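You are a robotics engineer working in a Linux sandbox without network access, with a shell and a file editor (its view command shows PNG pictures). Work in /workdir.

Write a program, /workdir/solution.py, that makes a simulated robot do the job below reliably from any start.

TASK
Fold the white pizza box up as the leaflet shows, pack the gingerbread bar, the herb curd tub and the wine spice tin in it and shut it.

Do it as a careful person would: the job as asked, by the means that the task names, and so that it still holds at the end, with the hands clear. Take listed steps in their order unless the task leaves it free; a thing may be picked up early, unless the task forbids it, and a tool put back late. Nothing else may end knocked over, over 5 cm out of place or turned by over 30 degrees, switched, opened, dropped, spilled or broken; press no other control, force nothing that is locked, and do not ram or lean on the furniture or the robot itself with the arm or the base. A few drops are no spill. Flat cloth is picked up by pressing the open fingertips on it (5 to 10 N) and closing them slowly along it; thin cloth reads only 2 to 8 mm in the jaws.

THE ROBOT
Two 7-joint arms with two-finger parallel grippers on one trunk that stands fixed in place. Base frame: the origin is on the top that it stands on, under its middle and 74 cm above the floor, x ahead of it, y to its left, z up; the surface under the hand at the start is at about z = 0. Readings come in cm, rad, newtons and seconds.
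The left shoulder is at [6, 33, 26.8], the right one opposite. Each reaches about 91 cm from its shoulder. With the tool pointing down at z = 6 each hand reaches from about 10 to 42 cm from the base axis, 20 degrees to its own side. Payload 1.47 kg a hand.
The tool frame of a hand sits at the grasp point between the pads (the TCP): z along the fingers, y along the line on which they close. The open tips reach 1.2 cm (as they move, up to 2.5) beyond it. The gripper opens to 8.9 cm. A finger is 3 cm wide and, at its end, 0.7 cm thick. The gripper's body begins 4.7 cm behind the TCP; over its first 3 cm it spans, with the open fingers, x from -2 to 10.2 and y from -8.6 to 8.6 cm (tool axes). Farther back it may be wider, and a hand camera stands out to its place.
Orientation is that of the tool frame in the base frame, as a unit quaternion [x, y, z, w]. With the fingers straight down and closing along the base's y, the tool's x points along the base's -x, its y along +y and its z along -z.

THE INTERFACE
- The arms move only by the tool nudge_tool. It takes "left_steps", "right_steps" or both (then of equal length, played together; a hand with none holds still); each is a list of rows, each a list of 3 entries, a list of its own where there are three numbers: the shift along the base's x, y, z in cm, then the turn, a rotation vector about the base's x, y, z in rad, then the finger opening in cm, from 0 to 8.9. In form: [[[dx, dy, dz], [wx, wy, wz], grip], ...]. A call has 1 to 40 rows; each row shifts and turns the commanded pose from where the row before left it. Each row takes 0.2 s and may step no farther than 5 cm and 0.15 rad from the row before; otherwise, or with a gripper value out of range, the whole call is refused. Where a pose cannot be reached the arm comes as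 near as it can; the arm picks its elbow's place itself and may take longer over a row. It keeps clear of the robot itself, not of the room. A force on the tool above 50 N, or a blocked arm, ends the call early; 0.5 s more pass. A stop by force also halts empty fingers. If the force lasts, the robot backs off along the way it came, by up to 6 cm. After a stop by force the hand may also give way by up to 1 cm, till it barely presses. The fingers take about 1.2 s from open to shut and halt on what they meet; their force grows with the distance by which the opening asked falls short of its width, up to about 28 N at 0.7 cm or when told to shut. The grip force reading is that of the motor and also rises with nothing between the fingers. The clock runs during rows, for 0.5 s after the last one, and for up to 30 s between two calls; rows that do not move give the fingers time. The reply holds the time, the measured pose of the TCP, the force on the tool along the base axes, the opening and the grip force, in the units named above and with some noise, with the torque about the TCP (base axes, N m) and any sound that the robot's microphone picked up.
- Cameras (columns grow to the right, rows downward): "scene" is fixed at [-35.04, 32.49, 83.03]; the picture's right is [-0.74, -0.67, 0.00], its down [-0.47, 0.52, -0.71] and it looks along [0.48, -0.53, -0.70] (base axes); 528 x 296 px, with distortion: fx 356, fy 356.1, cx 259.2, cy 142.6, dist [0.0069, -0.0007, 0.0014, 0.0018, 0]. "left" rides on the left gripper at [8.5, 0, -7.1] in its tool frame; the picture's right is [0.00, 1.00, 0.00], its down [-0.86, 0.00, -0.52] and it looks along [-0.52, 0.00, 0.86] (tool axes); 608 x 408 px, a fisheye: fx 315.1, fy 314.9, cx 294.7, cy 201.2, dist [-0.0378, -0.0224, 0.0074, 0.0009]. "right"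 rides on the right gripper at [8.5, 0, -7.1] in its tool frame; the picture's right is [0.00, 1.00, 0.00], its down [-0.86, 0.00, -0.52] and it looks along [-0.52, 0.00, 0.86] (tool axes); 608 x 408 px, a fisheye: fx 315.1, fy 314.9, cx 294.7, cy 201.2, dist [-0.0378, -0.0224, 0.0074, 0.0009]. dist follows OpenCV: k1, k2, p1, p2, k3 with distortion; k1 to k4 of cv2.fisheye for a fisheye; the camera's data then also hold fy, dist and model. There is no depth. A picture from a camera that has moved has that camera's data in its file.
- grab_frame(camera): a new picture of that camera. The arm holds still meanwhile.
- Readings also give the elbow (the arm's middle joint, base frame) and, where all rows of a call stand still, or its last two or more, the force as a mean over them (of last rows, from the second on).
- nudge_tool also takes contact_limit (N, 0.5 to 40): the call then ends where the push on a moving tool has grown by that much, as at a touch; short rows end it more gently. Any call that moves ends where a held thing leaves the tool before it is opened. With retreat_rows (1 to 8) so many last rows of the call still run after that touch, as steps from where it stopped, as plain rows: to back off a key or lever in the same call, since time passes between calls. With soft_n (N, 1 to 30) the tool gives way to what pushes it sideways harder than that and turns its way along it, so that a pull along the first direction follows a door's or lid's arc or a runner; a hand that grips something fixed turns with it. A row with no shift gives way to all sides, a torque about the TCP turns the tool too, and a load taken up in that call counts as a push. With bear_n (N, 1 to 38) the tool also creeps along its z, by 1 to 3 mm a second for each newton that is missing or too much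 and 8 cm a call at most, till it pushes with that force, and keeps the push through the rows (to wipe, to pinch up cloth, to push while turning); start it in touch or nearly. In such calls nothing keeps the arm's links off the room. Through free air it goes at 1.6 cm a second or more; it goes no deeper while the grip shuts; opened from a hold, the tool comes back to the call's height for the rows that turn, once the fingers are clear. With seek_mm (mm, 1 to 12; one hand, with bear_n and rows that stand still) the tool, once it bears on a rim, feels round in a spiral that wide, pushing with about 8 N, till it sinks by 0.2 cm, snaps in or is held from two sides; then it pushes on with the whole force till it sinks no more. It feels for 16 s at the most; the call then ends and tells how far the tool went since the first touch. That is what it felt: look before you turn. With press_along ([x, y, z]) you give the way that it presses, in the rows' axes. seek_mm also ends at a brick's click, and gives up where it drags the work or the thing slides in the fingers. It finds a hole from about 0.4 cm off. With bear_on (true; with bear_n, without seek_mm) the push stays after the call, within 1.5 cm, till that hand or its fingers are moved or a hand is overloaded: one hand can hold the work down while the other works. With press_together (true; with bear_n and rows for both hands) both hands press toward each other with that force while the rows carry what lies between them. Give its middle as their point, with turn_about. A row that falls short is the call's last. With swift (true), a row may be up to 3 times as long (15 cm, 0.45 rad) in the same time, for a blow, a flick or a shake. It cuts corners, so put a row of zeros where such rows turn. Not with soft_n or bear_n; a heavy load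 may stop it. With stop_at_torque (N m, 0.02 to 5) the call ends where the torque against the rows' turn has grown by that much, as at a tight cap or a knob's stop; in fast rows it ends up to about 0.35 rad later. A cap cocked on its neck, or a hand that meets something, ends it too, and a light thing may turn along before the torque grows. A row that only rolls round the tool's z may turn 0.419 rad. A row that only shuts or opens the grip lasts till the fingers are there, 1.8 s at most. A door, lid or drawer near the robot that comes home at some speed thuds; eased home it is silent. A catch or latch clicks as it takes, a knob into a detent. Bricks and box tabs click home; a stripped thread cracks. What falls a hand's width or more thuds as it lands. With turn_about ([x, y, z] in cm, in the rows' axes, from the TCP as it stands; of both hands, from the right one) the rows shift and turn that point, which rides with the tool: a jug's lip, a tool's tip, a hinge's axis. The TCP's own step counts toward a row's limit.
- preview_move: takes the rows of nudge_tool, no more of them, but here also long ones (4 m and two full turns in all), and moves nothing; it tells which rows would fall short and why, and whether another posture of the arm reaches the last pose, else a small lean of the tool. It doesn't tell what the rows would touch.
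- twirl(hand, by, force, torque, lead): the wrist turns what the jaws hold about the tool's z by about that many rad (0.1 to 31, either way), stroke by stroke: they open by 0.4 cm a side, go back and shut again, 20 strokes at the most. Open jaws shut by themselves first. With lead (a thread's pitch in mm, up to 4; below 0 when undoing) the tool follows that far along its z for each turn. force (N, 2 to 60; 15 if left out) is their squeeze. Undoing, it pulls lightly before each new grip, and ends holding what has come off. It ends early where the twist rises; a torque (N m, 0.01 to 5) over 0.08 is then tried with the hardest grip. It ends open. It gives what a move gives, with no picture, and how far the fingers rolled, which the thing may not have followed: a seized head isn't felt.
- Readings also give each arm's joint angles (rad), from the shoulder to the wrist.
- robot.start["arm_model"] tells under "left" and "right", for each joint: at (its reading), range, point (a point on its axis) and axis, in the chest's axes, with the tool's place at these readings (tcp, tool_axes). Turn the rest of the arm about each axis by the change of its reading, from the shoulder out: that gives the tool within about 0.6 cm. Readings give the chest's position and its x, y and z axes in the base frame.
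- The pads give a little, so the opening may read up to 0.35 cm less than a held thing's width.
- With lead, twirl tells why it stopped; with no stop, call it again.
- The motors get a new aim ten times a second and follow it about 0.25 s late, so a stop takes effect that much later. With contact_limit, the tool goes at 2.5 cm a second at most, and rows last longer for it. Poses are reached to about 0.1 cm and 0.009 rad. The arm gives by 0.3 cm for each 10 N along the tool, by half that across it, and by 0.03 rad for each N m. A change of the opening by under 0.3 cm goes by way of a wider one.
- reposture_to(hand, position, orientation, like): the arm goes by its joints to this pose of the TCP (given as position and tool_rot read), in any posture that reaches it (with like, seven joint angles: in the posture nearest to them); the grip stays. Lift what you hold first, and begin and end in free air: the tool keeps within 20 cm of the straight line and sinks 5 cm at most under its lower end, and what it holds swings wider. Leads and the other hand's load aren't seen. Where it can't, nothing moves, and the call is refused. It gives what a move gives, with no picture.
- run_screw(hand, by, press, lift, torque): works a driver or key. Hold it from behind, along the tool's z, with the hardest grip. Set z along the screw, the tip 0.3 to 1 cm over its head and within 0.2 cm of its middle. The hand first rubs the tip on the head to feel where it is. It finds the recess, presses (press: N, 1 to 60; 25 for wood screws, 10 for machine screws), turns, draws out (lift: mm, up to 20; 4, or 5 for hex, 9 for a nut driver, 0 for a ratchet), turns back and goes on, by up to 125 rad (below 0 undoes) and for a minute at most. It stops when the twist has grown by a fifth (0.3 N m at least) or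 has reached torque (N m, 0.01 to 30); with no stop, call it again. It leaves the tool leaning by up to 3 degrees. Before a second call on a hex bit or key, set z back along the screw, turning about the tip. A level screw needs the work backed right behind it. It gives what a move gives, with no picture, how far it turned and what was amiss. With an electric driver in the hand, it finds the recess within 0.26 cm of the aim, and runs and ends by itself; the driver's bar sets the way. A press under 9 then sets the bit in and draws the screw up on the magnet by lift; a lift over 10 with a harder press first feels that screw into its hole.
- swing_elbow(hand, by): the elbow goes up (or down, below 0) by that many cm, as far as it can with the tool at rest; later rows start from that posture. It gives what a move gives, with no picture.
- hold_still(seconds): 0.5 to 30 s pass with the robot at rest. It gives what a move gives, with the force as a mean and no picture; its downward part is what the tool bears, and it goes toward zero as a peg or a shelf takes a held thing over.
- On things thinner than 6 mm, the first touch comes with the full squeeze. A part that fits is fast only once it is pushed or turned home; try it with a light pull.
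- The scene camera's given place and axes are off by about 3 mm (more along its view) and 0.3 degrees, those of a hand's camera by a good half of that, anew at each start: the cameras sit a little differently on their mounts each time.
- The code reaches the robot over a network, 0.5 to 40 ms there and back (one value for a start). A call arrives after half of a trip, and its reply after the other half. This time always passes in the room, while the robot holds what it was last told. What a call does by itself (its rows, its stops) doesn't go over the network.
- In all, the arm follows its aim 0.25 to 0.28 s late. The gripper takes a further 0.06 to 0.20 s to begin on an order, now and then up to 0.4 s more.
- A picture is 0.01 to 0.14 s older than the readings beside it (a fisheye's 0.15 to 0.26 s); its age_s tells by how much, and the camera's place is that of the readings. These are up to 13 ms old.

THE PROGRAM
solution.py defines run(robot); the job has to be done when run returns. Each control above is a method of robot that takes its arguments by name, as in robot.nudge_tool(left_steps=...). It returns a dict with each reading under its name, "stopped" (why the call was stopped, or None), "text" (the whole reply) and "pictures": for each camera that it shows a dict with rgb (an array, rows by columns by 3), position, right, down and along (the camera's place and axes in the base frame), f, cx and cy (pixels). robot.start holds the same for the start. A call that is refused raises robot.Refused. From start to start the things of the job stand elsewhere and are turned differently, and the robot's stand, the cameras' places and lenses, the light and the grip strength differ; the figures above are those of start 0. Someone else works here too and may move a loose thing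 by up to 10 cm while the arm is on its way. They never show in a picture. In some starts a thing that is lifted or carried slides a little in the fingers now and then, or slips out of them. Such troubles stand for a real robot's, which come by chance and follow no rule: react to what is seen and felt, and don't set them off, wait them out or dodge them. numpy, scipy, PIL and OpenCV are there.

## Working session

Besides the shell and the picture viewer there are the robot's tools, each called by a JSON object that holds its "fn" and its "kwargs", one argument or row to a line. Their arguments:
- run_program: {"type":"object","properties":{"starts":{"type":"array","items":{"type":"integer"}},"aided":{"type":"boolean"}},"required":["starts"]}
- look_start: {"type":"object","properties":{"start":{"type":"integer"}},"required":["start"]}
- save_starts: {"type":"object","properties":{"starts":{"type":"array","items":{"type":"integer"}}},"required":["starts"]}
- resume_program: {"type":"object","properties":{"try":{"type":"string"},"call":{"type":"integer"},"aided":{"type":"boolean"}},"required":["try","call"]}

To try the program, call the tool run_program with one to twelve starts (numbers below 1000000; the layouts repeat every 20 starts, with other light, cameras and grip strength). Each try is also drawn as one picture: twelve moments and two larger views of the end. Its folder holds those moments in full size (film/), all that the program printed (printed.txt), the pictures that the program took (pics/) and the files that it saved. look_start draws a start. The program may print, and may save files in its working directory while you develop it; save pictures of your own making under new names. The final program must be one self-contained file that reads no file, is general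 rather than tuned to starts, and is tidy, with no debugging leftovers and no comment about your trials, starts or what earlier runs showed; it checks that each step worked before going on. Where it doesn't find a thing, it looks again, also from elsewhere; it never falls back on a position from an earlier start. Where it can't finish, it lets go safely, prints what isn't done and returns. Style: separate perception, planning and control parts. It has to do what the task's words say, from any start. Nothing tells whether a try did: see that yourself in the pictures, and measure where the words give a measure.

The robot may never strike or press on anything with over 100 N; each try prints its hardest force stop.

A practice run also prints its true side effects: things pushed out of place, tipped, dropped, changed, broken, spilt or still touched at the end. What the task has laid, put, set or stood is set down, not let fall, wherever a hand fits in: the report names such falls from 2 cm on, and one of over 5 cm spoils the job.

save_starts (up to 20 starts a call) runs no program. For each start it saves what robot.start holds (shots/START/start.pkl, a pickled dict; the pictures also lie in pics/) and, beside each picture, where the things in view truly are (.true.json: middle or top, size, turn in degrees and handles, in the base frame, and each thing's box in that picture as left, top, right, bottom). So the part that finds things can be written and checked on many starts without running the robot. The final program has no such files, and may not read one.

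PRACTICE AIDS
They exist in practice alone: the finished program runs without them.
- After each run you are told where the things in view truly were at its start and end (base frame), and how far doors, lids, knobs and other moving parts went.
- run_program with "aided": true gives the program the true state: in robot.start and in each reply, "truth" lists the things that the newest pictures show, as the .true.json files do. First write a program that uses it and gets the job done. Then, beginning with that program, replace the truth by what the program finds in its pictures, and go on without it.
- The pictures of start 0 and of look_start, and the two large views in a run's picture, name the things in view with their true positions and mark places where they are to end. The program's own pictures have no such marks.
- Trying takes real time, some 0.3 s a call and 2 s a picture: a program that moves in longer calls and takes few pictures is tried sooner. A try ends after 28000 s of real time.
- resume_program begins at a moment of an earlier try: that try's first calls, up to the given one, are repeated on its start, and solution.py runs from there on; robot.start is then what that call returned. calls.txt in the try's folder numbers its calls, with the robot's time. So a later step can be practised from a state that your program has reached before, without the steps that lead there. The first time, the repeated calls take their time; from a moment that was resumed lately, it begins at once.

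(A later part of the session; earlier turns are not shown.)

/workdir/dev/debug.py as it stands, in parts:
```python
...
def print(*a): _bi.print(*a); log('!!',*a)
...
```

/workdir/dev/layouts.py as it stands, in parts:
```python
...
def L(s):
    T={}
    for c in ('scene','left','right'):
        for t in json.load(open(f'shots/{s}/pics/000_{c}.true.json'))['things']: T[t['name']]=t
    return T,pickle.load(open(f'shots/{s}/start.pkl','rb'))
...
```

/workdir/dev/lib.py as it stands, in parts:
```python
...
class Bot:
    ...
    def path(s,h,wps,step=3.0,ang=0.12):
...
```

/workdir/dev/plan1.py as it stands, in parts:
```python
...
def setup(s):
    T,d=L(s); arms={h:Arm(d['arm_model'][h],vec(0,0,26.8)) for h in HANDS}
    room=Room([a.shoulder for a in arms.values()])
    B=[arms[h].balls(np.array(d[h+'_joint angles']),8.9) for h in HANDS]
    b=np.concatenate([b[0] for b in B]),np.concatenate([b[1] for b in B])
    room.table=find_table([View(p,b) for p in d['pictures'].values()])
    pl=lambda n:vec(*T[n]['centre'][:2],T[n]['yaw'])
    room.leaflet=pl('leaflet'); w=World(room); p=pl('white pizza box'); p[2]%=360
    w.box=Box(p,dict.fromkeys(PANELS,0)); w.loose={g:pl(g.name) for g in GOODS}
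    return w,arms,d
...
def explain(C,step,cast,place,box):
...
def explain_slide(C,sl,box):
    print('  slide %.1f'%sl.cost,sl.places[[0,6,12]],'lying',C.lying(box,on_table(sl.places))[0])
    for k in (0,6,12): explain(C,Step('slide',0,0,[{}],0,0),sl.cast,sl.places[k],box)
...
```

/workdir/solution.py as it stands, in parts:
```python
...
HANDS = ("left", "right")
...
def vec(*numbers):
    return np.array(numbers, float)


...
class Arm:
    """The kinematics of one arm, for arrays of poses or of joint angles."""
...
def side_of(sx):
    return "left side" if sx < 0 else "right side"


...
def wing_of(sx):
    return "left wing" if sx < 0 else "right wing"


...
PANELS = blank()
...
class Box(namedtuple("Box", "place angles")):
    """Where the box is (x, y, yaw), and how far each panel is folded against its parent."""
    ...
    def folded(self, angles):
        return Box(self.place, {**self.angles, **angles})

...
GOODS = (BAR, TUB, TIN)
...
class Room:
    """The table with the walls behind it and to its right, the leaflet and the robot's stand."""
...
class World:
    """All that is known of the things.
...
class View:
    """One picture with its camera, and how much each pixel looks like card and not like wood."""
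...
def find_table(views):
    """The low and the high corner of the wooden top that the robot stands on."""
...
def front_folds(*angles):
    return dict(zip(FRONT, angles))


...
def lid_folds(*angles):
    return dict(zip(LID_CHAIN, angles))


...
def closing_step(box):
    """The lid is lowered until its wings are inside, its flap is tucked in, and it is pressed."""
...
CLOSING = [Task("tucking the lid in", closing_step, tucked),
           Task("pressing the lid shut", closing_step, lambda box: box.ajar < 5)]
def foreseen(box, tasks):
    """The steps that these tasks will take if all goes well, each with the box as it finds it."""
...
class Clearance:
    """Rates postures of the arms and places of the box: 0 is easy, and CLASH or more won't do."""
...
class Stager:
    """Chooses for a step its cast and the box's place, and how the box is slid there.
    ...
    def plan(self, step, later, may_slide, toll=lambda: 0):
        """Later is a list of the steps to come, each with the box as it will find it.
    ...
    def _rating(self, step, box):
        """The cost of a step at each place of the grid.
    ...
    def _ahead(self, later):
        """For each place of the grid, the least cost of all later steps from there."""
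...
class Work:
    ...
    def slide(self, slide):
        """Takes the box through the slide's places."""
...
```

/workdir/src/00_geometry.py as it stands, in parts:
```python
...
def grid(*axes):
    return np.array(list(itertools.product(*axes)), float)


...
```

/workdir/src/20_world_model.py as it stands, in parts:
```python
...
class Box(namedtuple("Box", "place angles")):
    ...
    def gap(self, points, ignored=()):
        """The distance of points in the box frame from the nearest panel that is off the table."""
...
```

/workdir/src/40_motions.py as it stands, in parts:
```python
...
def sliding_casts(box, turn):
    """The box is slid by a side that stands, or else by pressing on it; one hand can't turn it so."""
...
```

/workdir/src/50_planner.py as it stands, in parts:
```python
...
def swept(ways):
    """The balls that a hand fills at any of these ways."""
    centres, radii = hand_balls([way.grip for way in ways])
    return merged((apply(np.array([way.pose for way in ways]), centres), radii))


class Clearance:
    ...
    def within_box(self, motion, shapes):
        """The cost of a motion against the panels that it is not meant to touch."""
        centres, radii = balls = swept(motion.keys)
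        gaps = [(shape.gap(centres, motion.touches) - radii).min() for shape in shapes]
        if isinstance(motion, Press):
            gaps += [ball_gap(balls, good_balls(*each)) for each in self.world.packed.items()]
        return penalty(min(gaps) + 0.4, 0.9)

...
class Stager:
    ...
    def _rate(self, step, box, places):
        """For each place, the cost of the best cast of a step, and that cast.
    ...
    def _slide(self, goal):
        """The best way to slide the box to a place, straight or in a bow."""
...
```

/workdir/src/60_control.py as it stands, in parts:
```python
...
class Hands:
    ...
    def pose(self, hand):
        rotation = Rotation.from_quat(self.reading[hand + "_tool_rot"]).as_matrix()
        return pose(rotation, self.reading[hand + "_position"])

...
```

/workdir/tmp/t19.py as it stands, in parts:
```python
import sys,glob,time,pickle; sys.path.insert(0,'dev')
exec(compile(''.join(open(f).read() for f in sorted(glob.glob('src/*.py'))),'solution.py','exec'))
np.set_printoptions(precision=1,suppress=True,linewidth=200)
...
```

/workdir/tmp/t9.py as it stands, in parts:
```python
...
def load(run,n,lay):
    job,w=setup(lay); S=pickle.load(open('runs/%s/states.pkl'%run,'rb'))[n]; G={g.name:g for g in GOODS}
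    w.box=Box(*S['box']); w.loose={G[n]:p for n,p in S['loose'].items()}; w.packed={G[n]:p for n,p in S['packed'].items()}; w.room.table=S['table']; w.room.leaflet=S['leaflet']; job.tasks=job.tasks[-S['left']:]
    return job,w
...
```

```bash
cd /workdir && sed -n 70,100p dev/mock.py | cut -c1-260; sed -n 290,345p src/50_planner.py; sed -n 505,575p src/40_motions.py; sed -n '/^def desc/,/^def main/p' dev/plan1.py | cut -c1-240
```

```text
        w.box=Box(sl.places[-1],w.box.angles); job.work.move({h:[m.keys[0].opened(0)] for h,m in sl.cast})
    job.work.slide=slide; job.work.take=lambda *a:None
    def bring(good,c,*a):
        job.hands.move({c.pick.hand:c.path+[c.release.shifted(7*Z)]}); P=c.release.pose@np.linalg.inv(grasp_on(good,c.pick.pitch).pose)
        w.loose[good]=vec(*P[:2,3],np.degrees(np.arctan2(P[1,0],P[0,0]))*(good is BAR)); out.append('%s%s:%d,%d(%.0f)'%(good.name[:1],c.pick.hand[0].upper(),*P[:2,3],c.cost))
    job.work.bring=bring
    def _take(good,c):
        if c.cost>THR:
            h=c.pick.hand; arm=job.router.arms[h]; q,ok=arm.solve(np.array([p.pose for p in c.path])); b=arm.balls(q,good.width)
            load=apply(np.array([p.pose for p in c.path])@np.linalg.inv(grasp_on(good,c.pick.pitch).pose),good_rim(good))
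            print('  carry',s,good.name,'%.0f'%c.cost,c.pick,c.grasp.pose[:2,3],'box',w.box.place,'to',c.release.pose[:3,3],'strain',Clearance.strain(q).max().round(1),'ok',ok.all(),'j7',q[::6,6],terms(job.router,h,b,(np.zeros((1,3))-99,vec(1))),'load %.1f'%jo
    job.work.take=_take
    try:
        w.room.table=find_table(lo.views(d['pictures'].values())); job.pilot.raise_hands(); job.pilot.overlook(Pilot.AHEAD)
        w.room.leaflet=pl('leaflet'); w.box=Box(pl('white pizza box'),dict.fromkeys(PANELS,0)); w.loose={g:pl(g.name) for g in GOODS}
        inspect(); job.run()
    except Trouble as t: out.append('FAIL %s'%t)
    print(s,'%.0fs'%(time.time()-t0),'v%d'%job.vias,'sight %.2f %.2f'%(np.mean(job.sights),np.max(job.sights,1).min()),' '.join(out),flush=True)
for s in eval(sys.argv[1]): dry(s)
import resource; print("maxrss MB",resource.getrusage(resource.RUSAGE_SELF).ru_maxrss/1024)
        kept = np.argsort(costs)[:3]
        frames = on_table(paths[kept, ::3])
        casts, cast_costs = self._handy(sliding_casts(box, offset[2]), [box])
        tracks, arms = {}, {}
        for role in {role for cast in casts for role in cast}:
            hand, motion = role
            ends = clearance.track(hand, motion.keys, frames[0, [0, -1]])[0].max()
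            along, arms[role] = clearance.run(hand, frames @ motion.keys[-1].pose, 0)
            tracks[role] = np.maximum(ends, along)
        totals = [costs[kept] + cost + sum(tracks[role] for role in cast)
                  + crowding([arms[role] for role in cast]).max(1) for cast, cost in zip(casts, cast_costs)]
        cast, path = np.unravel_index(np.argmin(totals), np.shape(totals))
        return Slide(totals[cast][path], casts[cast], paths[kept[path]], [merged((outlines[kept[path]], radii))])


Route = namedtuple("Route", "cost lift postures drop balls")
Pick = namedtuple("Pick", "cost hand turn pitch")
Carry = namedtuple("Carry", "cost pick hover grasp path release goal floor")


class Router:
    """Finds the ways of one hand through the air, past any balls that stand for the other arm."""

    LOW, HIGH = 3.2, 7.6
    RELAY_COST, ALOFT_COST = 6.0, 13.0
    RELAY_SPOTS = grid(np.arange(12, 45, 6), np.arange(-48, 43, 6), [0])
    PARKING_SPOTS = grid(np.arange(2, 57, 2), np.arange(-70, 65, 2), [0])
    DETOUR = vec(0.5, 0.7, 0, 0.7, 0.6, 0.7, 0)

    def __init__(self, clearance):
        self.clearance, self.world, self.arms = clearance, clearance.world, clearance.arms

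    def _passing(self, hand, balls, obstacles=(), but=None):
        return (self.clearance.in_room(hand, balls) + self.clearance.among_things(balls, but)
                + sum(penalty(ball_gap(balls, each), 2.5) for each in obstacles))

    def routes(self, hand, joints, start, goal, obstacles):
        """Routes, the best first: straight to lift, by the joints to drop, and straight to goal.

        Where no single swing of the joints is free, it is made in two, by way of another posture.
        """
        arm, grip = self.arms[hand], max(start.grip, goal.grip)
        (rising, lifts, firsts), (sinking, drops, lasts) = (
            self._legs(hand, end, grip, obstacles) for end in (start, goal))
        firsts[0] = joints
        swing = partial(self._swing, hand, grip, obstacles)
        costs = rising[:, None] + swing(firsts[:, None], lasts) + sinking
        options = [(costs[a, b], a, b, [lasts[b]]) for a, b in np.ndindex(costs.shape)]
        if costs.min() > 5:
            share = np.random.default_rng(0).uniform(-1, 1, (150, 7))
            vias = (firsts[1] + lasts[1]) / 2 + share * (self.DETOUR + np.abs(firsts[1] - lasts[1]) / 2)
            vias[:, 2] = 0
            vias = vias[(vias[:, 3] > 0.5) & (vias[:, 5] > 0.5) & (Clearance.strain(vias) < 1)]
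            out = rising[:, None] + swing(firsts[:, None], vias)
            back = sinking[:, None] + swing(vias, lasts[:, None])
            options += [(1 + out[a, v] + back[b, v], a, b, [vias[v], lasts[b]])
    inside = (np.abs(rim[:, :2] - 0.3 * Y[:2]) < (7.2, 7.7)).all()
    return inside and all((np.abs(rim - each.berth)[:, :2] > (each.length / 2, each.width / 2 + 1.1)).any(1).all()
                          for each in to_come)


PEG_LEANS = ((25, 25), (12, 12), (12, -12), (0, 0), (0, -12), (0, -25))
PEG_SPLAYS = ((True, 5), (False, 10))
HALF_SHUT = {**lid_folds(85, 66), wing_of(-1): 88, wing_of(1): 88}
SHUT = {**HALF_SHUT, **lid_folds(88, 92, 87)}
FLAP_OUTSIDE = lid_folds(88, 87, 35)


def tucked(box):
    return box.ajar < 11 and box.angles["flap"] > 78


def closing_step(box):
    """The lid is lowered until its wings are inside, its flap is tucked in, and it is pressed."""
    if box.ajar > 55:
        pegs = [[WingPeg(sx, *box.stance[:2], camera_out, leans, splay) for camera_out, splay in PEG_SPLAYS
                 for leans in PEG_LEANS] for sx in SIGNS]
        return Step("lower the lid with its wings inside", "lower_lid", either_way(*pegs),
                    [{}, lid_folds(72, 42), HALF_SHUT], [HALF_SHUT, lid_folds(50, 35), {}], lid_folds(8, 12, 12))
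    if tucked(box):
        pressers = [LidFinger(camera, lean, box.ajar, 12) for camera in (X, -X) for lean in (-12, 0, 12)]
        return Step("press the lid shut", "press_lid", either_hand(pressers), [{}], [SHUT, {}, FLAP_OUTSIDE],
                    lid_folds(4, 6))
    guides = [FlapFinger(s * X, lean, min(box.ajar, 22)) for s in SIGNS for lean in (-20, -10, 0, 10, 20)]
    pressers = [LidFinger(s * X, lean, box.ajar, 5) for s in SIGNS for lean in (-12, 0, 12)]
    return Step("tuck in the flap", "tuck_flap", either_way(guides, pressers), [{}],
                [lid_folds(88, 85, 91), lid_folds(86, 80, 88), lid_folds(87, 72, 62), {}, lid_folds(45, 30)],
                lid_folds(4, 6, 8))


def sliding_casts(box, turn):
    """The box is slid by a side that stands, or else by pressing on it; one hand can't turn it so."""
    standing = [sx for sx in SIGNS if abs(box.angles[side_of(sx)] - 90) < 15]
    if standing:
        return either_hand([SideGrip(sx, y, s * Y) for sx in standing for y in (0, -4, 4) for s in SIGNS])
    sides = [10.5 * sx for sx in SIGNS if box.angles[side_of(sx)] < 5]
    spots = [*itertools.product((-5, 5), (-16, -11, -4, 4, 11, 20)), *itertools.product(sides, (-11, -5, 0, 6))]
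    presses = {spot: holders([spot]) for spot in spots}
    casts = [cast for a, b in itertools.combinations(spots, 2) if 11 <= abs(a[1] - b[1]) <= 24
             for cast in either_way(presses[a], presses[b])]
    if abs(turn) < 8:
        casts += either_hand([Press(x, y, camera, cost=2 + abs(turn) / 2) for x in (-5, 0, 5) for y in (-4, 4)
                              for camera in (X, -X, Y, -Y)])
    return casts


class Task(namedtuple("Task", "name next_step done")):
    """A line of the leaflet: next_step(box) gives what is to do for it, until done(box)."""


def fold_task(name, next_step, least):
    return Task(f"folding the {name}", next_step, lambda box: box.angles[name] >= least)


FOLDING = [*(fold_task(side_of(sx), partial(side_step, sx), 84) for sx in SIGNS),
           *(fold_task(ear_of(sx, sy), partial(ear_step, sx, sy), 65) for sy in SIGNS for sx in SIGNS),
           Task("rolling the front wall", front_step, lambda box: box.locked),
           fold_task("back wall", lid_step, 27),
           fold_task("flap", flap_step, 42),
           *(fold_task(wing_of(sx), partial(wing_step, sx), 48) for sx in SIGNS)]
CLOSING = [Task("tucking the lid in", closing_step, tucked),
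           Task("pressing the lid shut", closing_step, lambda box: box.ajar < 5)]


def foreseen(box, tasks):
    """The steps that these tasks will take if all goes well, each with the box as it finds it."""
    steps = []
def desc(m):
    k=m.keys[1] if len(m.keys)>1 else m.keys[0]
    return '%s tip%s cam%s'%(type(m).__name__,apply(k.pose,np.array([[0,0,2.4]]))[0],k.pose[:3,0])
def explain(C,step,cast,place,box):
    f=on_table(place); room=C.world.room; shapes=[box.folded(s) for s in step.shapes]
    print(' ',step.name,place,'lying',[round(float(C.lying(s,f)[0]),1) for s in shapes])
    B=[]
    for h,m in cast:
        q,ok=C.arms[h].solve(f@np.array([k.pose for k in m.keys])); b=C.arms[h].balls(q,[k.grip for k in m.keys]); c=C.strain(q)+C.in_room(h,b); B.append(merged(b))
        g=lambda fn,sl=slice(None):(fn(b[0][:,sl])-b[1][sl]).min()
        cs,rs=swept(m.keys); gg=np.min([s.gap(cs,m.touches)-rs for s in shapes],0)
        print('   ',h,desc(m),'own %.1f box %.1f(k%d b%d)'%(m.cost,gg.min(),*divmod(gg.argmin(),20)),'c',c,'leaf %.1f mast %.1f ped %.1f tab %.1f'%(g(room.leaflet_gap),g(room.mast_gap),g(room.pedestal_gap,Arm.BEFORE_ELBOW),g(lambda p:p[...,
    if len(B)==2:
        D=length(B[0][0][:,None]-B[1][0])-np.add.outer(B[0][1],B[1][1]); i,j=np.unravel_index(D.argmin(),D.shape)
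        print('    hands %.1f arms %.1f'%(ball_gap(*[swept(m.keys) for _,m in cast]),D.min()),divmod(i,31),divmod(j,31))

def explain_slide(C,sl,box):
    print('  slide %.1f'%sl.cost,sl.places[[0,6,12]],'lying',C.lying(box,on_table(sl.places))[0])
    for k in (0,6,12): explain(C,Step('slide',0,0,[{}],0,0),sl.cast,sl.places[k],box)
def main(starts,thr=99):
```

```bash
cd /workdir && cat > tmp/t20.py <<'E'
import sys,glob,time,pickle; sys.path.insert(0,'dev')
exec(compile(''.join(open(f).read() for f in sorted(glob.glob('src/*.py'))),'solution.py','exec'))
from layouts import L
np.set_printoptions(precision=1,suppress=True,linewidth=200)
src=open('dev/plan1.py').read(); exec(src[src.index('def desc'):src.index('def main')])
T,d=L(16)
arms={h:Arm(d['arm_model'][h],vec(0,0,26.8)) for h in HANDS}
w=World(Room([a.shoulder for a in arms.values()]))
pl=lambda n:vec(*T[n]['centre'][:2],T[n]['yaw']%360)
w.room.table=find_table([View(p,(np.zeros((1,3))-99,vec(1))) for p in d['pictures'].values()]); w.room.leaflet=pl('leaflet')
print(w.room.leaflet,w.room.table,[a.shoulder for a in arms.values()])
A=dict.fromkeys(PANELS,85.0); A.update({side_of(1):90,side_of(-1):90,**front_folds(90,82,97),**lid_folds(30.7,16.5,58),wing_of(1):64,wing_of(-1):64})
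w.loose={}; w.packed={g:vec(*g.berth[:2],0) for g in GOODS}
for dx in eval(sys.argv[1]):
    w.box=Box(vec(17.8,15.9,255)+dx,A)
    st=Stager(Clearance(w,arms))
    step=closing_step(w.box); later=foreseen(w.box.folded(step.outcomes[0]),CLOSING)
    t=time.time(); p=st.plan(step,later,True)
    print(dx,'cost %.1f'%p.cost,p.slide and (round(p.slide.cost,1),p.slide.places[-1]),'%.0fs'%(time.time()-t))
    if len(sys.argv)>2:
        explain(st.clearance,step,st.plan(step,later,False).cast,w.box.place,w.box)
        if p.slide: explain_slide(st.clearance,p.slide,w.box)
        r=st._rating(step,w.box)+st._ahead(later); i=np.argsort(r)[:12]; print(r[i],st.GRID[i].tolist())
E
python3 tmp/t20.py "[(0,0,0)]" v; python3 tmp/t20.py "[(0.5,0,0),(-0.5,0,0),(1,0,0),(0,1,0),(0,0,3),(0,0,-3)]"
```

```text
[ 43.5   0.2 257. ] (array([ -7., -50.]), array([62., 69.])) [array([ 6. , 33. , 26.8]), array([  6. , -33. ,  26.8])]
(0, 0, 0) cost 84.4 (np.float64(25.9), array([ 32.,  28., 225.])) 7s
  lower the lid with its wings inside [ 17.8  15.9 255. ] lying [81.2, 105.7, 0.0]
    left WingPeg tip[-12.3  18.7  11.4] cam[-1.   0.  -0.1] own 1.2 box 0.3(k5 b1) c [ 0.   0.   0.   0.2  4.6 28.5 90.5 68.1] leaf 3.1 mast 18.4 ped -0.8 tab 8.5 j5 [0.1 0.1 0.1 0.1 0.1 0.1 0.1 0.1] j6 [1.  0.8 0.8 1.  1.3 1.5 1.3 1.6] j7 [1.5 1.5 1.6 1.6 1.7 1.7 1.5 1.6] 
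    right WingPeg tip[12.3 18.8 11.3] cam[-1.  -0.   0.2] own 1.0 box 0.4(k5 b3) c [0.  0.2 0.1 0.  0.  0.  0.9 0. ] leaf 4.9 mast 2.1 ped 9.8 tab 9.2 j5 [-0.2 -0.3 -0.3 -0.3 -0.4 -0.1  0.5  0.3] j6 [0.7 0.5 0.5 0.7 0.7 0.6 0.4 0.6] j7 [-0.2 -0.2 -0.2  0.1  0.3  0.2 -0.2 -0.1] 
    hands 3.0 arms 2.9 (np.int64(5), np.int64(17)) (np.int64(4), np.int64(18))
  slide 25.9 [[ 17.8  15.9 255. ]
 [ 28.9  21.9 240. ]
 [ 32.   28.  225. ]] lying [81.2 66.6 70.2 42.5  2.1  0.   0.   0.   0.   0.   0.   0.   0. ]
  slide [ 17.8  15.9 255. ] lying [81.2]
    right SideGrip tip[8.1 4.  2.2] cam[0. 1. 0.] own 0.2 box -0.6(k1 b17) c [0. 0.] leaf 9.1 mast 8.2 ped 17.8 tab 5.9 j5 [0. 0.] j6 [0.7 0.5] j7 [1.5 1.5] 
  slide [ 28.9  21.9 240. ] lying [0.0]
    right SideGrip tip[8.1 4.  2.2] cam[0. 1. 0.] own 0.2 box -0.6(k1 b17) c [0. 0.] leaf 3.0 mast 12.1 ped 17.1 tab 5.9 j5 [0. 0.] j6 [0.8 0.7] j7 [1.6 1.6] 
  slide [ 32.  28. 225.] lying [0.0]
    right SideGrip tip[8.1 4.  2.2] cam[0. 1. 0.] own 0.2 box -0.6(k1 b17) c [0. 0.] leaf 4.5 mast 11.3 ped 13.9 tab 5.9 j5 [0. 0.] j6 [0.9 0.8] j7 [1.9 1.9] 
[ 79.   80.2  98.4 105.1 117.4 119.7 120.  121.9 125.1 129.2 133.9 135.5] [[18.0, 12.0, 255.0], [32.0, 28.0, 225.0], [20.0, 16.0, 270.0], [16.0, 12.0, 255.0], [22.0, 12.0, 255.0], [22.0, 16.0, 255.0], [20.0, 12.0, 270.0], [18.0, 12.0, 270.0], [34.0, 28.0, 225.0], [22.0, 16.0, 270.0], [22.0, 12.0, 270.0], [30.0, 28.0, 225.0]]
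[ 43.5   0.2 257. ] (array([ -7., -50.]), array([62., 69.])) [array([ 6. , 33. , 26.8]), array([  6. , -33. ,  26.8])]
(0.5, 0, 0) cost 84.4 (np.float64(25.9), array([ 32.,  28., 225.])) 7s
(-0.5, 0, 0) cost 84.4 (np.float64(25.9), array([ 32.,  28., 225.])) 7s
(1, 0, 0) cost 84.4 (np.float64(25.9), array([ 32.,  28., 225.])) 7s
(0, 1, 0) cost 84.3 (np.float64(25.9), array([ 32.,  28., 225.])) 7s
(0, 0, 3) cost 84.6 (np.float64(26.1), array([ 32.,  28., 225.])) 7s
(0, 0, -3) cost 84.4 (np.float64(25.9), array([ 32.,  28., 225.])) 7s
```

```bash
cd /workdir && sed -i '/^for dx in eval/,$d' tmp/t20.py && cp tmp/t20.py tmp/t21.py && cat >> tmp/t21.py <<'E'
for stance in ((30.7,16.5,58),(39,15,58)):
    A.update(lid_folds(*stance)); w.box=Box(vec(17.8,15.9,255),A)
    st=Stager(Clearance(w,arms))
    step=closing_step(w.box); later=foreseen(w.box.folded(step.outcomes[0]),CLOSING)
    r=st._rating(step,w.box); a=st._ahead(later)
    for x in (r,a,r+a):
        i=np.argsort(x)[:8]; print(x[i],st.GRID[i].astype(int).tolist())
    for p in ((26,0,180),(24,12,180),(26,24,180),(30,28,210)):
        p=vec(*p); c,casts=st._rate(step,w.box,p[None]); print(c); explain(st.clearance,step,casts[0],p,w.box)
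E
python3 tmp/t21.py | cut -c1-200; grep -n "class WingPeg" -A32 src/40_motions.py; grep -n "def leaflet_gap" -A16 src/20*.py
```

```text
[ 43.5   0.2 257. ] (array([ -7., -50.]), array([62., 69.])) [array([ 6. , 33. , 26.8]), array([  6. , -33. ,  26.8])]
[36.9 58.1 67.8 70.8 72.1 72.9 73.7 74.6] [[18, 12, 30], [22, 12, 180], [18, 8, 15], [18, 8, 195], [22, 12, 255], [20, 4, 180], [18, 12, 255], [18, 4, 15]]
[1.9 2.2 2.4 2.4 2.5 2.5 2.8 2.9] [[34, 28, 210], [32, 28, 210], [28, 8, 270], [26, 8, 270], [30, 28, 210], [26, 20, 300], [30, 16, 270], [28, 24, 300]]
[ 79.   80.2  98.4 105.1 117.4 119.7 120.  121.9] [[18, 12, 255], [32, 28, 225], [20, 16, 270], [16, 12, 255], [22, 12, 255], [22, 16, 255], [20, 12, 270], [18, 12, 270]]
[456.]
  lower the lid with its wings inside [ 26.   0. 180.] lying [193.7, 193.7, 193.7]
    right WingPeg tip[-12.3  18.8  11.3] cam[ 1.  -0.   0.2] own 1.0 box 0.4(k5 b2) c [ 92.1 260.7  91.    1.4   0.    0.  100.2   3.4] leaf -4.9 mast 18.5 ped 17.3 tab 9.1 j5 [-0.1 -0.1 -0.1 -0.  -0.
    left WingPeg tip[12.3 18.7 11.4] cam[ 1.   0.  -0.1] own 0.5 box 0.5(k5 b0) c [0.  0.  0.  0.  0.  0.1 0.1 0. ] leaf 14.7 mast 2.9 ped 5.9 tab 9.3 j5 [-0.1 -0.1 -0.1 -0.1 -0.  -0.1 -0.2 -0.1] j6 [
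    hands 2.6 arms 2.0 (np.int64(1), np.int64(30)) (np.int64(0), np.int64(18))
[98.2]
  lower the lid with its wings inside [ 24.  12. 180.] lying [35.4, 35.4, 35.4]
    right WingPeg tip[-12.3  18.8  11.3] cam[ 1.  -0.   0.2] own 1.0 box 0.4(k5 b2) c [ 1.4 59.1  0.   0.   0.   0.   0.   0. ] leaf -0.8 mast 14.6 ped 16.5 tab 9.1 j5 [-0.  -0.  -0.   0.   0.   0.2  
    left WingPeg tip[12.3 18.7 11.4] cam[ 1.   0.  -0.1] own 1.2 box 0.3(k5 b0) c [0.  0.  0.  0.1 0.8 1.3 1.4 0.4] leaf 18.5 mast 1.4 ped 5.6 tab 8.5 j5 [-0.1 -0.1 -0.1 -0.1 -0.1 -0.2 -0.2 -0.2] j6 [
    hands 3.0 arms 1.7 (np.int64(6), np.int64(24)) (np.int64(2), np.int64(22))
[352.1]
  lower the lid with its wings inside [ 26.  24. 180.] lying [2.1, 2.1, 2.1]
    right WingPeg tip[-12.3  18.7  11.3] cam[1.  0.  0.2] own 1.5 box 0.4(k5 b2) c [ 0.2 50.9  0.   0.   0.   0.   0.   0. ] leaf -0.5 mast 12.5 ped 13.5 tab 9.1 j5 [0.1 0.1 0.2 0.2 0.2 0.2 0.3 0.3] j
    left WingPeg tip[12.3 18.7 11.4] cam[ 1.   0.  -0.1] own 0.7 box 0.4(k5 b0) c [ 0.   0.2  0.1  1.2 53.9 79.7 23.9  2.4] leaf 12.9 mast 2.0 ped 0.1 tab 10.9 j5 [-0.1 -0.1 -0.1 -0.1 -0.1 -0.1 -0.1 -
    hands 2.6 arms -3.7 (np.int64(4), np.int64(18)) (np.int64(7), np.int64(10))
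[284.1]
  lower the lid with its wings inside [ 30.  28. 210.] lying [0.0, 0.0, 0.0]
    left WingPeg tip[-12.3  18.8  11.3] cam[ 1.  -0.   0.2] own 1.0 box 0.4(k5 b2) c [180.6 246.2 226.5   0.5   2.8   1.4   0.    0.2] leaf -4.7 mast 18.3 ped 13.8 tab 9.1 j5 [ 0.3  0.4  0.4  0.3  0.3
    right WingPeg tip[12.3 18.7 11.4] cam[ 1.   0.  -0.1] own 1.2 box 0.3(k5 b0) c [0.  0.  0.  0.  0.  0.  2.3 0.6] leaf 7.0 mast 4.3 ped 1.9 tab 8.6 j5 [-0.1 -0.1 -0.1 -0.1 -0.1  0.1  0.6  0.5] j6 [
    hands 3.0 arms -0.1 (np.int64(6), np.int64(30)) (np.int64(7), np.int64(13))
[ 8.1 33.8 36.  36.9 53.1 53.1 61.  61.7] [[20, 12, 255], [34, 28, 225], [22, 8, 255], [32, 28, 225], [12, 0, 285], [12, 0, 255], [22, 12, 180], [16, 16, 30]]
[1.9 2.2 2.4 2.4 2.5 2.5 2.8 2.9] [[34, 28, 210], [32, 28, 210], [28, 8, 270], [26, 8, 270], [30, 28, 210], [26, 20, 300], [30, 16, 270], [28, 24, 300]]
[37.1 40.5 53.8 71.  77.  77.1 79.  83.2] [[34, 28, 225], [32, 28, 225], [20, 12, 255], [22, 16, 270], [22, 12, 270], [20, 12, 270], [18, 12, 255], [22, 8, 255]]
[400.7]
  lower the lid with its wings inside [ 26.   0. 180.] lying [193.7, 193.7, 193.7]
    right WingPeg tip[-12.3  17.3  12.5] cam[ 1.  -0.   0.2] own 1.0 box 0.4(k5 b2) c [ 63.5 205.4  62.6   1.4   0.    0.  100.2   3.4] leaf -4.1 mast 18.5 ped 18.2 tab 9.1 j5 [-0.1 -0.1 -0.1 -0.  -0.
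    left WingPeg tip[12.3 17.2 12.6] cam[ 1.   0.  -0.1] own 0.5 box 0.5(k5 b0) c [0.  0.  0.  0.  0.  0.1 0.1 0. ] leaf 15.4 mast 2.9 ped 7.1 tab 9.3 j5 [-0.1 -0.1 -0.1 -0.1 -0.  -0.1 -0.2 -0.1] j6 [
    hands 2.6 arms 2.6 (np.int64(6), np.int64(24)) (np.int64(2), np.int64(22))
[78.2]
  lower the lid with its wings inside [ 24.  12. 180.] lying [35.4, 35.4, 35.4]
    right WingPeg tip[-12.3  17.3  12.5] cam[ 1.  -0.   0.2] own 1.0 box 0.4(k5 b2) c [ 0. 39.  0.  0.  0.  0.  0.  0.] leaf 0.1 mast 14.6 ped 16.5 tab 9.1 j5 [-0.  -0.  -0.   0.   0.   0.2  0.4  0.3]
    left WingPeg tip[12.3 17.2 12.6] cam[ 1.   0.  -0.1] own 1.2 box 0.3(k5 b0) c [1.5 1.5 0.  0.1 0.8 1.3 1.4 0.4] leaf 19.3 mast 1.0 ped 5.6 tab 8.5 j5 [-0.1 -0.1 -0.1 -0.1 -0.1 -0.2 -0.2 -0.2] j6 [
    hands 3.0 arms 1.6 (np.int64(5), np.int64(24)) (np.int64(2), np.int64(22))
[314.7]
  lower the lid with its wings inside [ 26.  24. 180.] lying [2.1, 2.1, 2.1]
    right WingPeg tip[-12.3  17.2  12.5] cam[1.  0.  0.2] own 1.5 box 0.4(k5 b2) c [ 0.  13.4  0.   0.   0.   0.   0.   0. ] leaf 0.4 mast 12.5 ped 13.5 tab 9.1 j5 [0.1 0.1 0.2 0.2 0.2 0.2 0.3 0.3] j6
    left WingPeg tip[12.3 17.2 12.6] cam[ 1.   0.  -0.1] own 0.7 box 0.4(k5 b0) c [ 0.   0.3  0.2  1.2 53.9 79.7 23.9  2.4] leaf 12.9 mast 3.2 ped 0.1 tab 10.9 j5 [-0.1 -0.1 -0.1 -0.1 -0.1 -0.1 -0.1 -
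    hands 2.6 arms -3.7 (np.int64(4), np.int64(18)) (np.int64(7), np.int64(10))
[210.4]
  lower the lid with its wings inside [ 30.  28. 210.] lying [0.0, 0.0, 0.0]
    left WingPeg tip[-12.3  17.3  12.6] cam[-1.   0.  -0.1] own 0.8 box 0.7(k5 b1) c [ 88.9 132.4 133.    0.    0.    0.1   0.    0. ] leaf -2.8 mast 18.3 ped 8.0 tab 8.5 j5 [0.6 0.7 0.7 0.6 0.6 0.6 0
    right WingPeg tip[12.3 17.2 12.6] cam[ 1.   0.  -0.1] own 1.2 box 0.3(k5 b0) c [0.  0.  0.  0.  0.  0.  2.3 0.6] leaf 8.5 mast 4.3 ped 1.9 tab 8.6 j5 [-0.1 -0.1 -0.1 -0.1 -0.1  0.1  0.6  0.5] j6 [
    hands 6.8 arms -1.8 (np.int64(6), np.int64(30)) (np.int64(7), np.int64(13))
279:class WingPeg(Motion):
280-    """One of two closed hands that squeeze the wings and carry the lid until they are inside.
281-
282-    A stance is the angles of the back wall and the lid, and how far the hands pull ahead of
283-    them, which keeps the back wall upright so that the wings pass the back ears.
284-    """
285-
286-    STANCES = ((55, 30, 0.8), (72, 42, 3.0), (86, 52, 5.0), (90, 62, 6.0), (90, 74, 6.2))
287-
288-    def __init__(self, sx, back, lid, camera_out, leans, splay):
289-        self.sx, self.start, self.leans, self.splay = sx, (back, lid, 0), leans, splay
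290-        self.sense = 1 if camera_out else -1
291-        self.cost = 0.5 * (not camera_out) + np.abs(np.subtract(leans, 12)) @ (0.04, 0.02)
292-        self.touches = ["lid", "flap", wing_of(sx), side_of(sx)]
293-        self.beside = self.at(self.start, 10.8)
294-        last = self.at(self.STANCES[-1], 9.8)
295-        self.keys = [self.beside.shifted(5 * Z), self.beside, *map(self.at, (self.start, *self.STANCES[:3])),
296-                     last, last.shifted(7 * Z)]
297-
298-    def at(self, stance, out=7.15):
299-        back, lid, pull = stance
300-        point = lid_point(back, lid, 10.5, 1.7) + self.sx * out * X - pull * Y
301-        lean = np.interp(back + lid, (114, 163), self.leans)
302-        rotation = spin(X, lean) @ down(self.sense * self.sx * X, self.splay * self.sx * X)
303-        return tip_at(point, rotation, across=-self.sense * PAD_HALF_WIDTH)
304-
305-
306-def closing_lid_point(ajar, along, outward=0.0):
307-    """A point along the lid, and off it, as it stands ajar by an angle on the upright back wall."""
308-    return vec(0, 8.85, 4.95) + along * slope(180 - ajar) + outward * slope(90 - ajar)
309-
310-
311-class LidFinger(Motion):
230:    def leaflet_gap(self, points):
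231-        """The distance from the leaflet; until that is found, from wherever it may stand."""
232-        (ridge, top), (front, _), (rear, _) = self.LEAFLET_PROFILE
233-        above = points[..., 2] - top
234-        if self.leaflet is None:
235-            return np.maximum(above, self.table[1][0] / 3 - points[..., 0])
236-        local = apply(np.linalg.inv(on_table(self.leaflet)), points)
237-        face = (local - front * Y) @ unit(vec(0, -top, ridge - front))
238-        across = np.maximum(np.maximum(face, above), local[..., 1] - rear)
239-        beside = np.abs(local[..., 0]) - self.LEAFLET_HALF_WIDTH
240-        return np.where((across > 0) & (beside > 0), np.hypot(across, beside),
241-                        np.maximum(across, beside))
242-
243-    def wall_gap(self, points):
244-        low, high = self.table
245-        return np.minimum(high[0] - points[..., 0], points[..., 1] - low[1])
246-
```

```bash
cd /workdir && cp tmp/t20.py tmp/t21.py && cat >> tmp/t21.py <<'E'
Stager.GRID=grid(np.arange(8,49,2),np.arange(-48,49,4),np.arange(0,360,15))
for stance in eval(sys.argv[1]):
    t=time.time()
    A.update(lid_folds(*stance)); w.box=Box(vec(17.8,15.9,255),A)
    st=Stager(Clearance(w,arms))
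    step=closing_step(w.box); later=foreseen(w.box.folded(step.outcomes[0]),CLOSING)
    r=st._rating(step,w.box); a=st._ahead(later)
    for x in (r,r+a):
        i=np.argsort(x)[:10]; print(x[i],st.GRID[i].astype(int).tolist())
    print(time.time()-t)
    for p in (st.GRID[i[0]],vec(32,28,225),vec(20,12,255)):
        c,casts=st._rate(step,w.box,p[None]); print(c); explain(st.clearance,step,casts[0],p,w.box)
E
export OMP_NUM_THREADS=1 OPENBLAS_NUM_THREADS=1; (python3 tmp/t21.py "[(30.7,16.5,58)]" > tmp/m0.txt & python3 tmp/t21.py "[(39,15,58)]" > tmp/m1.txt; wait); cat tmp/m0.txt tmp/m1.txt | sed 's/j5.*//' | cut -c1-260; nproc
```

```text
[ 43.5   0.2 257. ] (array([ -7., -50.]), array([62., 69.])) [array([ 6. , 33. , 26.8]), array([  6. , -33. ,  26.8])]
[ 1.5  2.   4.   7.   7.5  9.1 10.1 29.9 30.5 31.3] [[32, 44, 255], [30, 44, 255], [36, 40, 120], [32, 44, 240], [28, 44, 255], [30, 40, 240], [32, 32, 225], [30, 36, 225], [30, 40, 225], [30, 32, 225]]
[12.5 12.7 32.2 33.2 34.3 34.4 35.9 39.1 45.  45.1] [[30, 40, 240], [32, 32, 225], [30, 36, 225], [30, 40, 225], [34, 36, 225], [30, 32, 225], [32, 40, 240], [32, 36, 210], [32, 40, 210], [34, 32, 225]]
18.19629716873169
[9.1]
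  lower the lid with its wings inside [ 30.  40. 240.] lying [0.0, 0.0, 0.0]
    left WingPeg tip[-12.3  18.7  11.4] cam[-1.   0.  -0.1] own 1.2 box 0.3(k5 b1) c [0. 0. 0. 0. 0. 0. 0. 0.] leaf 13.0 mast 18.8 ped 14.2 tab 8.5 
    right WingPeg tip[12.3 18.7 11.3] cam[-1.   0.   0.2] own 1.7 box 0.3(k5 b3) c [0.  0.  4.7 0.  0.  0.  0.1 0.1] leaf 1.0 mast 7.1 ped 2.1 tab 8.4 
    hands 2.6 arms 1.0 (np.int64(6), np.int64(30)) (np.int64(7), np.int64(12))
[58.4]
  lower the lid with its wings inside [ 32.  28. 225.] lying [0.0, 0.8, 0.0]
    left WingPeg tip[-12.3  18.7  11.4] cam[-1.   0.  -0.1] own 0.8 box 0.7(k5 b1) c [ 0.5  0.6 50.6  0.   0.1  0.6  0.4  0.1] leaf -0.5 mast 18.3 ped 5.4 tab 8.5 
    right WingPeg tip[12.3 18.7 11.3] cam[-1.   0.   0.2] own 1.7 box 0.3(k5 b3) c [0.  0.  4.3 0.  0.  0.  0.7 0.1] leaf 1.1 mast 6.1 ped 5.2 tab 8.4 
    hands 3.2 arms 2.1 (np.int64(7), np.int64(30)) (np.int64(7), np.int64(10))
[22.5]
  lower the lid with its wings inside [ 20.  12. 255.] lying [0.0, 0.6, 0.0]
    left WingPeg tip[-12.3  18.7  11.4] cam[-1.   0.  -0.1] own 1.2 box 0.3(k5 b1) c [ 0.  13.4 11.6  0.   1.4  2.2  2.3  0.8] leaf 0.4 mast 18.5 ped 3.2 tab 8.5 
    right WingPeg tip[12.3 18.7 11.3] cam[-1.   0.   0.2] own 1.7 box 0.3(k5 b3) c [0.  4.2 5.3 0.  0.  0.  1.9 0. ] leaf 1.0 mast 0.9 ped 8.0 tab 8.4 
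    hands 2.6 arms 2.6 (np.int64(5), np.int64(17)) (np.int64(5), np.int64(18))
[ 43.5   0.2 257. ] (array([ -7., -50.]), array([62., 69.])) [array([ 6. , 33. , 26.8]), array([  6. , -33. ,  26.8])]
[1.  1.5 2.  2.4 3.3 3.8 4.2 4.4 5.7 5.8] [[34, 44, 255], [32, 44, 255], [30, 44, 255], [32, 44, 240], [36, 40, 120], [34, 32, 225], [34, 40, 120], [30, 40, 240], [32, 32, 225], [32, 40, 240]]
[ 6.1  7.8  8.2  8.4  8.8 15.7 32.1 32.2 33.2 34.4] [[34, 32, 225], [30, 40, 240], [32, 36, 225], [32, 32, 225], [32, 40, 240], [32, 36, 240], [34, 40, 225], [30, 36, 225], [30, 40, 225], [30, 32, 225]]
17.382938861846924
[3.8]
  lower the lid with its wings inside [ 34.  32. 225.] lying [0.0, 0.0, 0.0]
    left WingPeg tip[-12.3  17.3  12.5] cam[ 1.  -0.   0.2] own 1.0 box 0.4(k5 b2) c [0.  0.  0.  0.2 1.6 0.5 0.  0. ] leaf 2.9 mast 18.4 ped 15.1 tab 9.1 
    right WingPeg tip[12.3 17.2 12.6] cam[ 1.   0.  -0.1] own 0.5 box 0.5(k5 b0) c [0.6 0.4 0.6 0.1 0.  0.  0.6 0.4] leaf 1.9 mast 6.8 ped 4.2 tab 9.3 
    hands 2.6 arms 1.4 (np.int64(6), np.int64(30)) (np.int64(7), np.int64(13))
[18.3]
  lower the lid with its wings inside [ 32.  28. 225.] lying [0.0, 0.8, 0.0]
    left WingPeg tip[-12.3  17.3  12.6] cam[-1.   0.  -0.1] own 0.8 box 0.7(k5 b1) c [ 0.   0.  14.1  0.   0.1  0.6  0.4  0.1] leaf 0.3 mast 18.3 ped 5.4 tab 8.5 
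    right WingPeg tip[12.3 17.2 12.5] cam[-1.   0.   0.2] own 1.7 box 0.3(k5 b3) c [0.  0.  0.  0.  0.  0.  0.7 0.1] leaf 2.7 mast 6.1 ped 5.2 tab 8.4 
    hands 3.2 arms 2.1 (np.int64(7), np.int64(30)) (np.int64(7), np.int64(10))
[8.1]
  lower the lid with its wings inside [ 20.  12. 255.] lying [0.0, 0.6, 0.0]
    left WingPeg tip[-12.3  17.2  12.6] cam[-1.   0.  -0.1] own 1.2 box 0.3(k5 b1) c [0.  0.  0.  0.  1.4 2.2 2.3 0.8] leaf 2.2 mast 18.5 ped 3.2 tab 8.5 
    right WingPeg tip[12.3 17.2 12.5] cam[-1.   0.   0.2] own 1.7 box 0.3(k5 b3) c [0.  0.  0.  0.  0.  0.  1.9 0. ] leaf 2.9 mast 0.9 ped 8.0 tab 8.4 
    hands 2.6 arms 2.6 (np.int64(5), np.int64(17)) (np.int64(5), np.int64(18))
1
```

```bash
cd /workdir && cp tmp/t20.py tmp/t21.py && cat >> tmp/t21.py <<'E'
w.box=Box(vec(17.8,15.9,255),A)
st=Stager(Clearance(w,arms))
print(A)
for (h,m), in sliding_casts(w.box,30)[::2]:
    cs,rs=swept(m.keys); g=w.box.gap(cs,m.touches)-rs
    print(m.grasp.pose[:3,3],m.grasp.pose[:3,0],round(st.clearance.within_box(m,[w.box]),1),cs[g.argmin()],rs[g.argmin()],g.min())
for goal in ((32,32,225),(30,40,240),(32,28,225),(20,12,255)):
    s=st._slide(vec(*goal)); print(goal,s.cost,s.cast[0][0],s.cast[0][1].grasp.pose[:3,3])
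E
python3 tmp/t21.py; grep -n "def on_top" -A6 src/20*.py; grep -n "def run" -A16 src/50*.py; python3 - <<'E'
import json,glob
for f in sorted(glob.glob('/workdir/runs/079*/states.pkl')):
    import pickle; S=pickle.load(open(f,'rb')); print(f,list(S.values())[0]['table'],[ [round(S[k]['box'][1][n]) for n in('back wall','lid','flap')] for k in list(S)[-1:]])
E
grep -h "saw.*BW=" runs/0[67]*/all.txt | grep -o "BW=[0-9]*([0-9]*)" | sort | uniq -c | sort -k2 | awk '{printf "%s:%s ",$2,$1}'
```

```text
[ 43.5   0.2 257. ] (array([ -7., -50.]), array([62., 69.])) [array([ 6. , 33. , 26.8]), array([  6. , -33. ,  26.8])]
{'base': 85.0, 'front wall': 90, 'wall top': 82, 'inner wall': 97, 'back wall': 30.7, 'lid': 16.5, 'flap': 58, 'left side': 90, 'left wing': 64, 'left front ear': 85.0, 'left back ear': 85.0, 'right side': 90, 'right wing': 64, 'right front ear': 85.0, 'right back ear': 85.0}
[-8.1  0.   4.6] [ 0. -1.  0.] 77.4 [-5.9 -0.5 12.4] 3.2 -2.887064601015516
[-8.1  0.   4.6] [0. 1. 0.] 58.7 [-8.1 -4.2 14.6] 2.3 -2.281323826169684
[-8.1 -4.   4.6] [ 0. -1.  0.] 92.0 [-6.1 -4.5 17.1] 3.5 -3.295325620456677
[-8.1 -4.   4.6] [0. 1. 0.] 66.7 [-6.1 -3.5 17.1] 3.5 -2.5545210241699268
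[-8.1  4.   4.6] [ 0. -1.  0.] 43.2 [-8.1 -4.9 12.9] 2.4 -1.6534137012673937
[-8.1  4.   4.6] [0. 1. 0.] 25.6 [-8.1 -0.2 14.6] 2.3 -0.5537330027572185
[8.1 0.  4.6] [ 0. -1.  0.] 77.4 [ 5.9 -0.5 12.4] 3.2 -2.887064601015516
[8.1 0.  4.6] [0. 1. 0.] 58.7 [ 8.1 -4.2 14.6] 2.3 -2.281323826169684
[ 8.1 -4.   4.6] [ 0. -1.  0.] 92.0 [ 6.1 -4.5 17.1] 3.5 -3.295325620456677
[ 8.1 -4.   4.6] [0. 1. 0.] 66.7 [ 6.1 -3.5 17.1] 3.5 -2.5545210241699268
[8.1 4.  4.6] [ 0. -1.  0.] 43.2 [ 8.1 -4.9 12.9] 2.4 -1.6534137012673937
[8.1 4.  4.6] [0. 1. 0.] 25.6 [ 8.1 -0.2 14.6] 2.3 -0.5537330027572185
(32, 32, 225) 26.119923298495742 right [8.1 4.  4.6]
(30, 40, 240) 26.10360028104804 right [8.1 4.  4.6]
(32, 28, 225) 25.943600281048038 right [8.1 4.  4.6]
(20, 12, 255) 25.751766205498722 right [-8.1  4.   4.6]
221:    def on_top(self, points, margin=0.0):
222-        return self.edge_gap(points) > margin
223-
224-    @classmethod
225-    def leaflet_sheets(cls, place):
226-        """The corners of the leaflet's printed face and of the foot that it stands on."""
227-        edges = [[(s * cls.LEAFLET_HALF_WIDTH, y, z) for s in SIGNS] for y, z in cls.LEAFLET_PROFILE]
79:    def run(self, hand, poses, grips):
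80-        """The cost of going through a run of poses, and the balls at each of them.
81-
82-        Poses near one at which the hand has had a mishap cost more.
83-        """
84-        joints, reached = self.arms[hand].solve(poses)
85-        balls = self.arms[hand].balls(joints, grips)
86-        cost = self.strain(joints) + self.in_room(hand, balls) + 3 * CLASH * ~reached
87-        for mishap in self.mishaps[hand]:
88-            cost += 2 * (length(((poses - mishap) * (10, 10, 10, 1)).reshape(*cost.shape, 16)) < 5)
89-            cost += length((poses - mishap)[..., :3, 3]) < 6
90-        jump = np.abs(np.diff(joints, axis=-2)).max((-1, -2), initial=0)
91-        return cost.max(-1) + CLASH * (jump > 2.6), balls
92-
93-    def box_gap(self, balls):
94-        (centres, radii), box = balls, self.world.box
95-        if box is None:
/workdir/runs/079_start203/states.pkl (array([ -7., -61.]), array([63., 58.])) [[0, 0, 0]]
/workdir/runs/079_start215/states.pkl (array([ -7., -82.]), array([63., 38.])) [[0, 0, 0]]
/workdir/runs/079_start217/states.pkl (array([ -7., -61.]), array([63., 58.])) [[0, 0, 0]]
/workdir/runs/079_start223/states.pkl (array([ -7., -62.]), array([62., 58.])) [[0, 0, 0]]
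/workdir/runs/079_start237/states.pkl (array([ -7., -61.]), array([63., 57.])) [[0, 0, 0]]
/workdir/runs/079_start243/states.pkl (array([ -7., -61.]), array([62., 58.])) [[0, 0, 0]]
BW=103(90):2 BW=14(14):1 BW=14(15):1 BW=15(16):1 BW=16(13):1 BW=16(15):1 BW=17(16):1 BW=20(14):1 BW=27(32):1 BW=28(30):1 BW=28(31):1 BW=29(31):1 BW=29(32):2 BW=30(30):1 BW=30(31):3 BW=30(32):1 BW=30(33):4 BW=30(34):2 BW=30(35):2 BW=32(27):1 BW=32(31):3 BW=32(32):1 BW=32(34):1 BW=32(35):2 BW=33(31):1 BW=33(34):3 BW=33(35):2 BW=33(36):2 BW=34(30):1 BW=34(33):2 BW=34(34):3 BW=34(35):2 BW=35(29):1 BW=35(31):1 BW=35(32):1 BW=35(34):4 BW=35(35):2 BW=36(30):1 BW=36(31):1 BW=36(33):1 BW=36(34):3 BW=36(35):4 BW=36(36):1 BW=37(31):1 BW=37(33):1 BW=37(35):1 BW=38(34):2 BW=39(32):1 BW=39(35):2 BW=40(34):1 BW=40(40):2 BW=41(36):2 BW=41(40):3 BW=43(36):1 BW=77(80):1 BW=80(84):1 BW=81(81):1 BW=81(86):1 BW=83(84):1 BW=84(86):7 BW=85(83):1 BW=85(84):2 BW=86(84):1 BW=86(85):2 BW=86(86):4 BW=86(87):1 BW=86(89):2 BW=86(90):1 BW=87(83):2 BW=87(85):2 BW=87(86):3 BW=87(88):1 BW=87(89):1 BW=88(87):2 BW=88(88):5 BW=88(89):2 BW=88(90):18 BW=89(86):1 BW=89(87):2 BW=89(89):1 BW=89(90):6 BW=90(85):1 BW=90(88):5 BW=90(89):2 BW=90(90):6 BW=91(87):1 BW=91(88):2 BW=91(89):3 BW=91(90):3 BW=92(84):1 BW=92(87):1 BW=92(88):3 BW=92(89):1 BW=92(90):2 BW=93(84):1 BW=94(90):1 BW=95(90):1 BW=96(90):1 
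```

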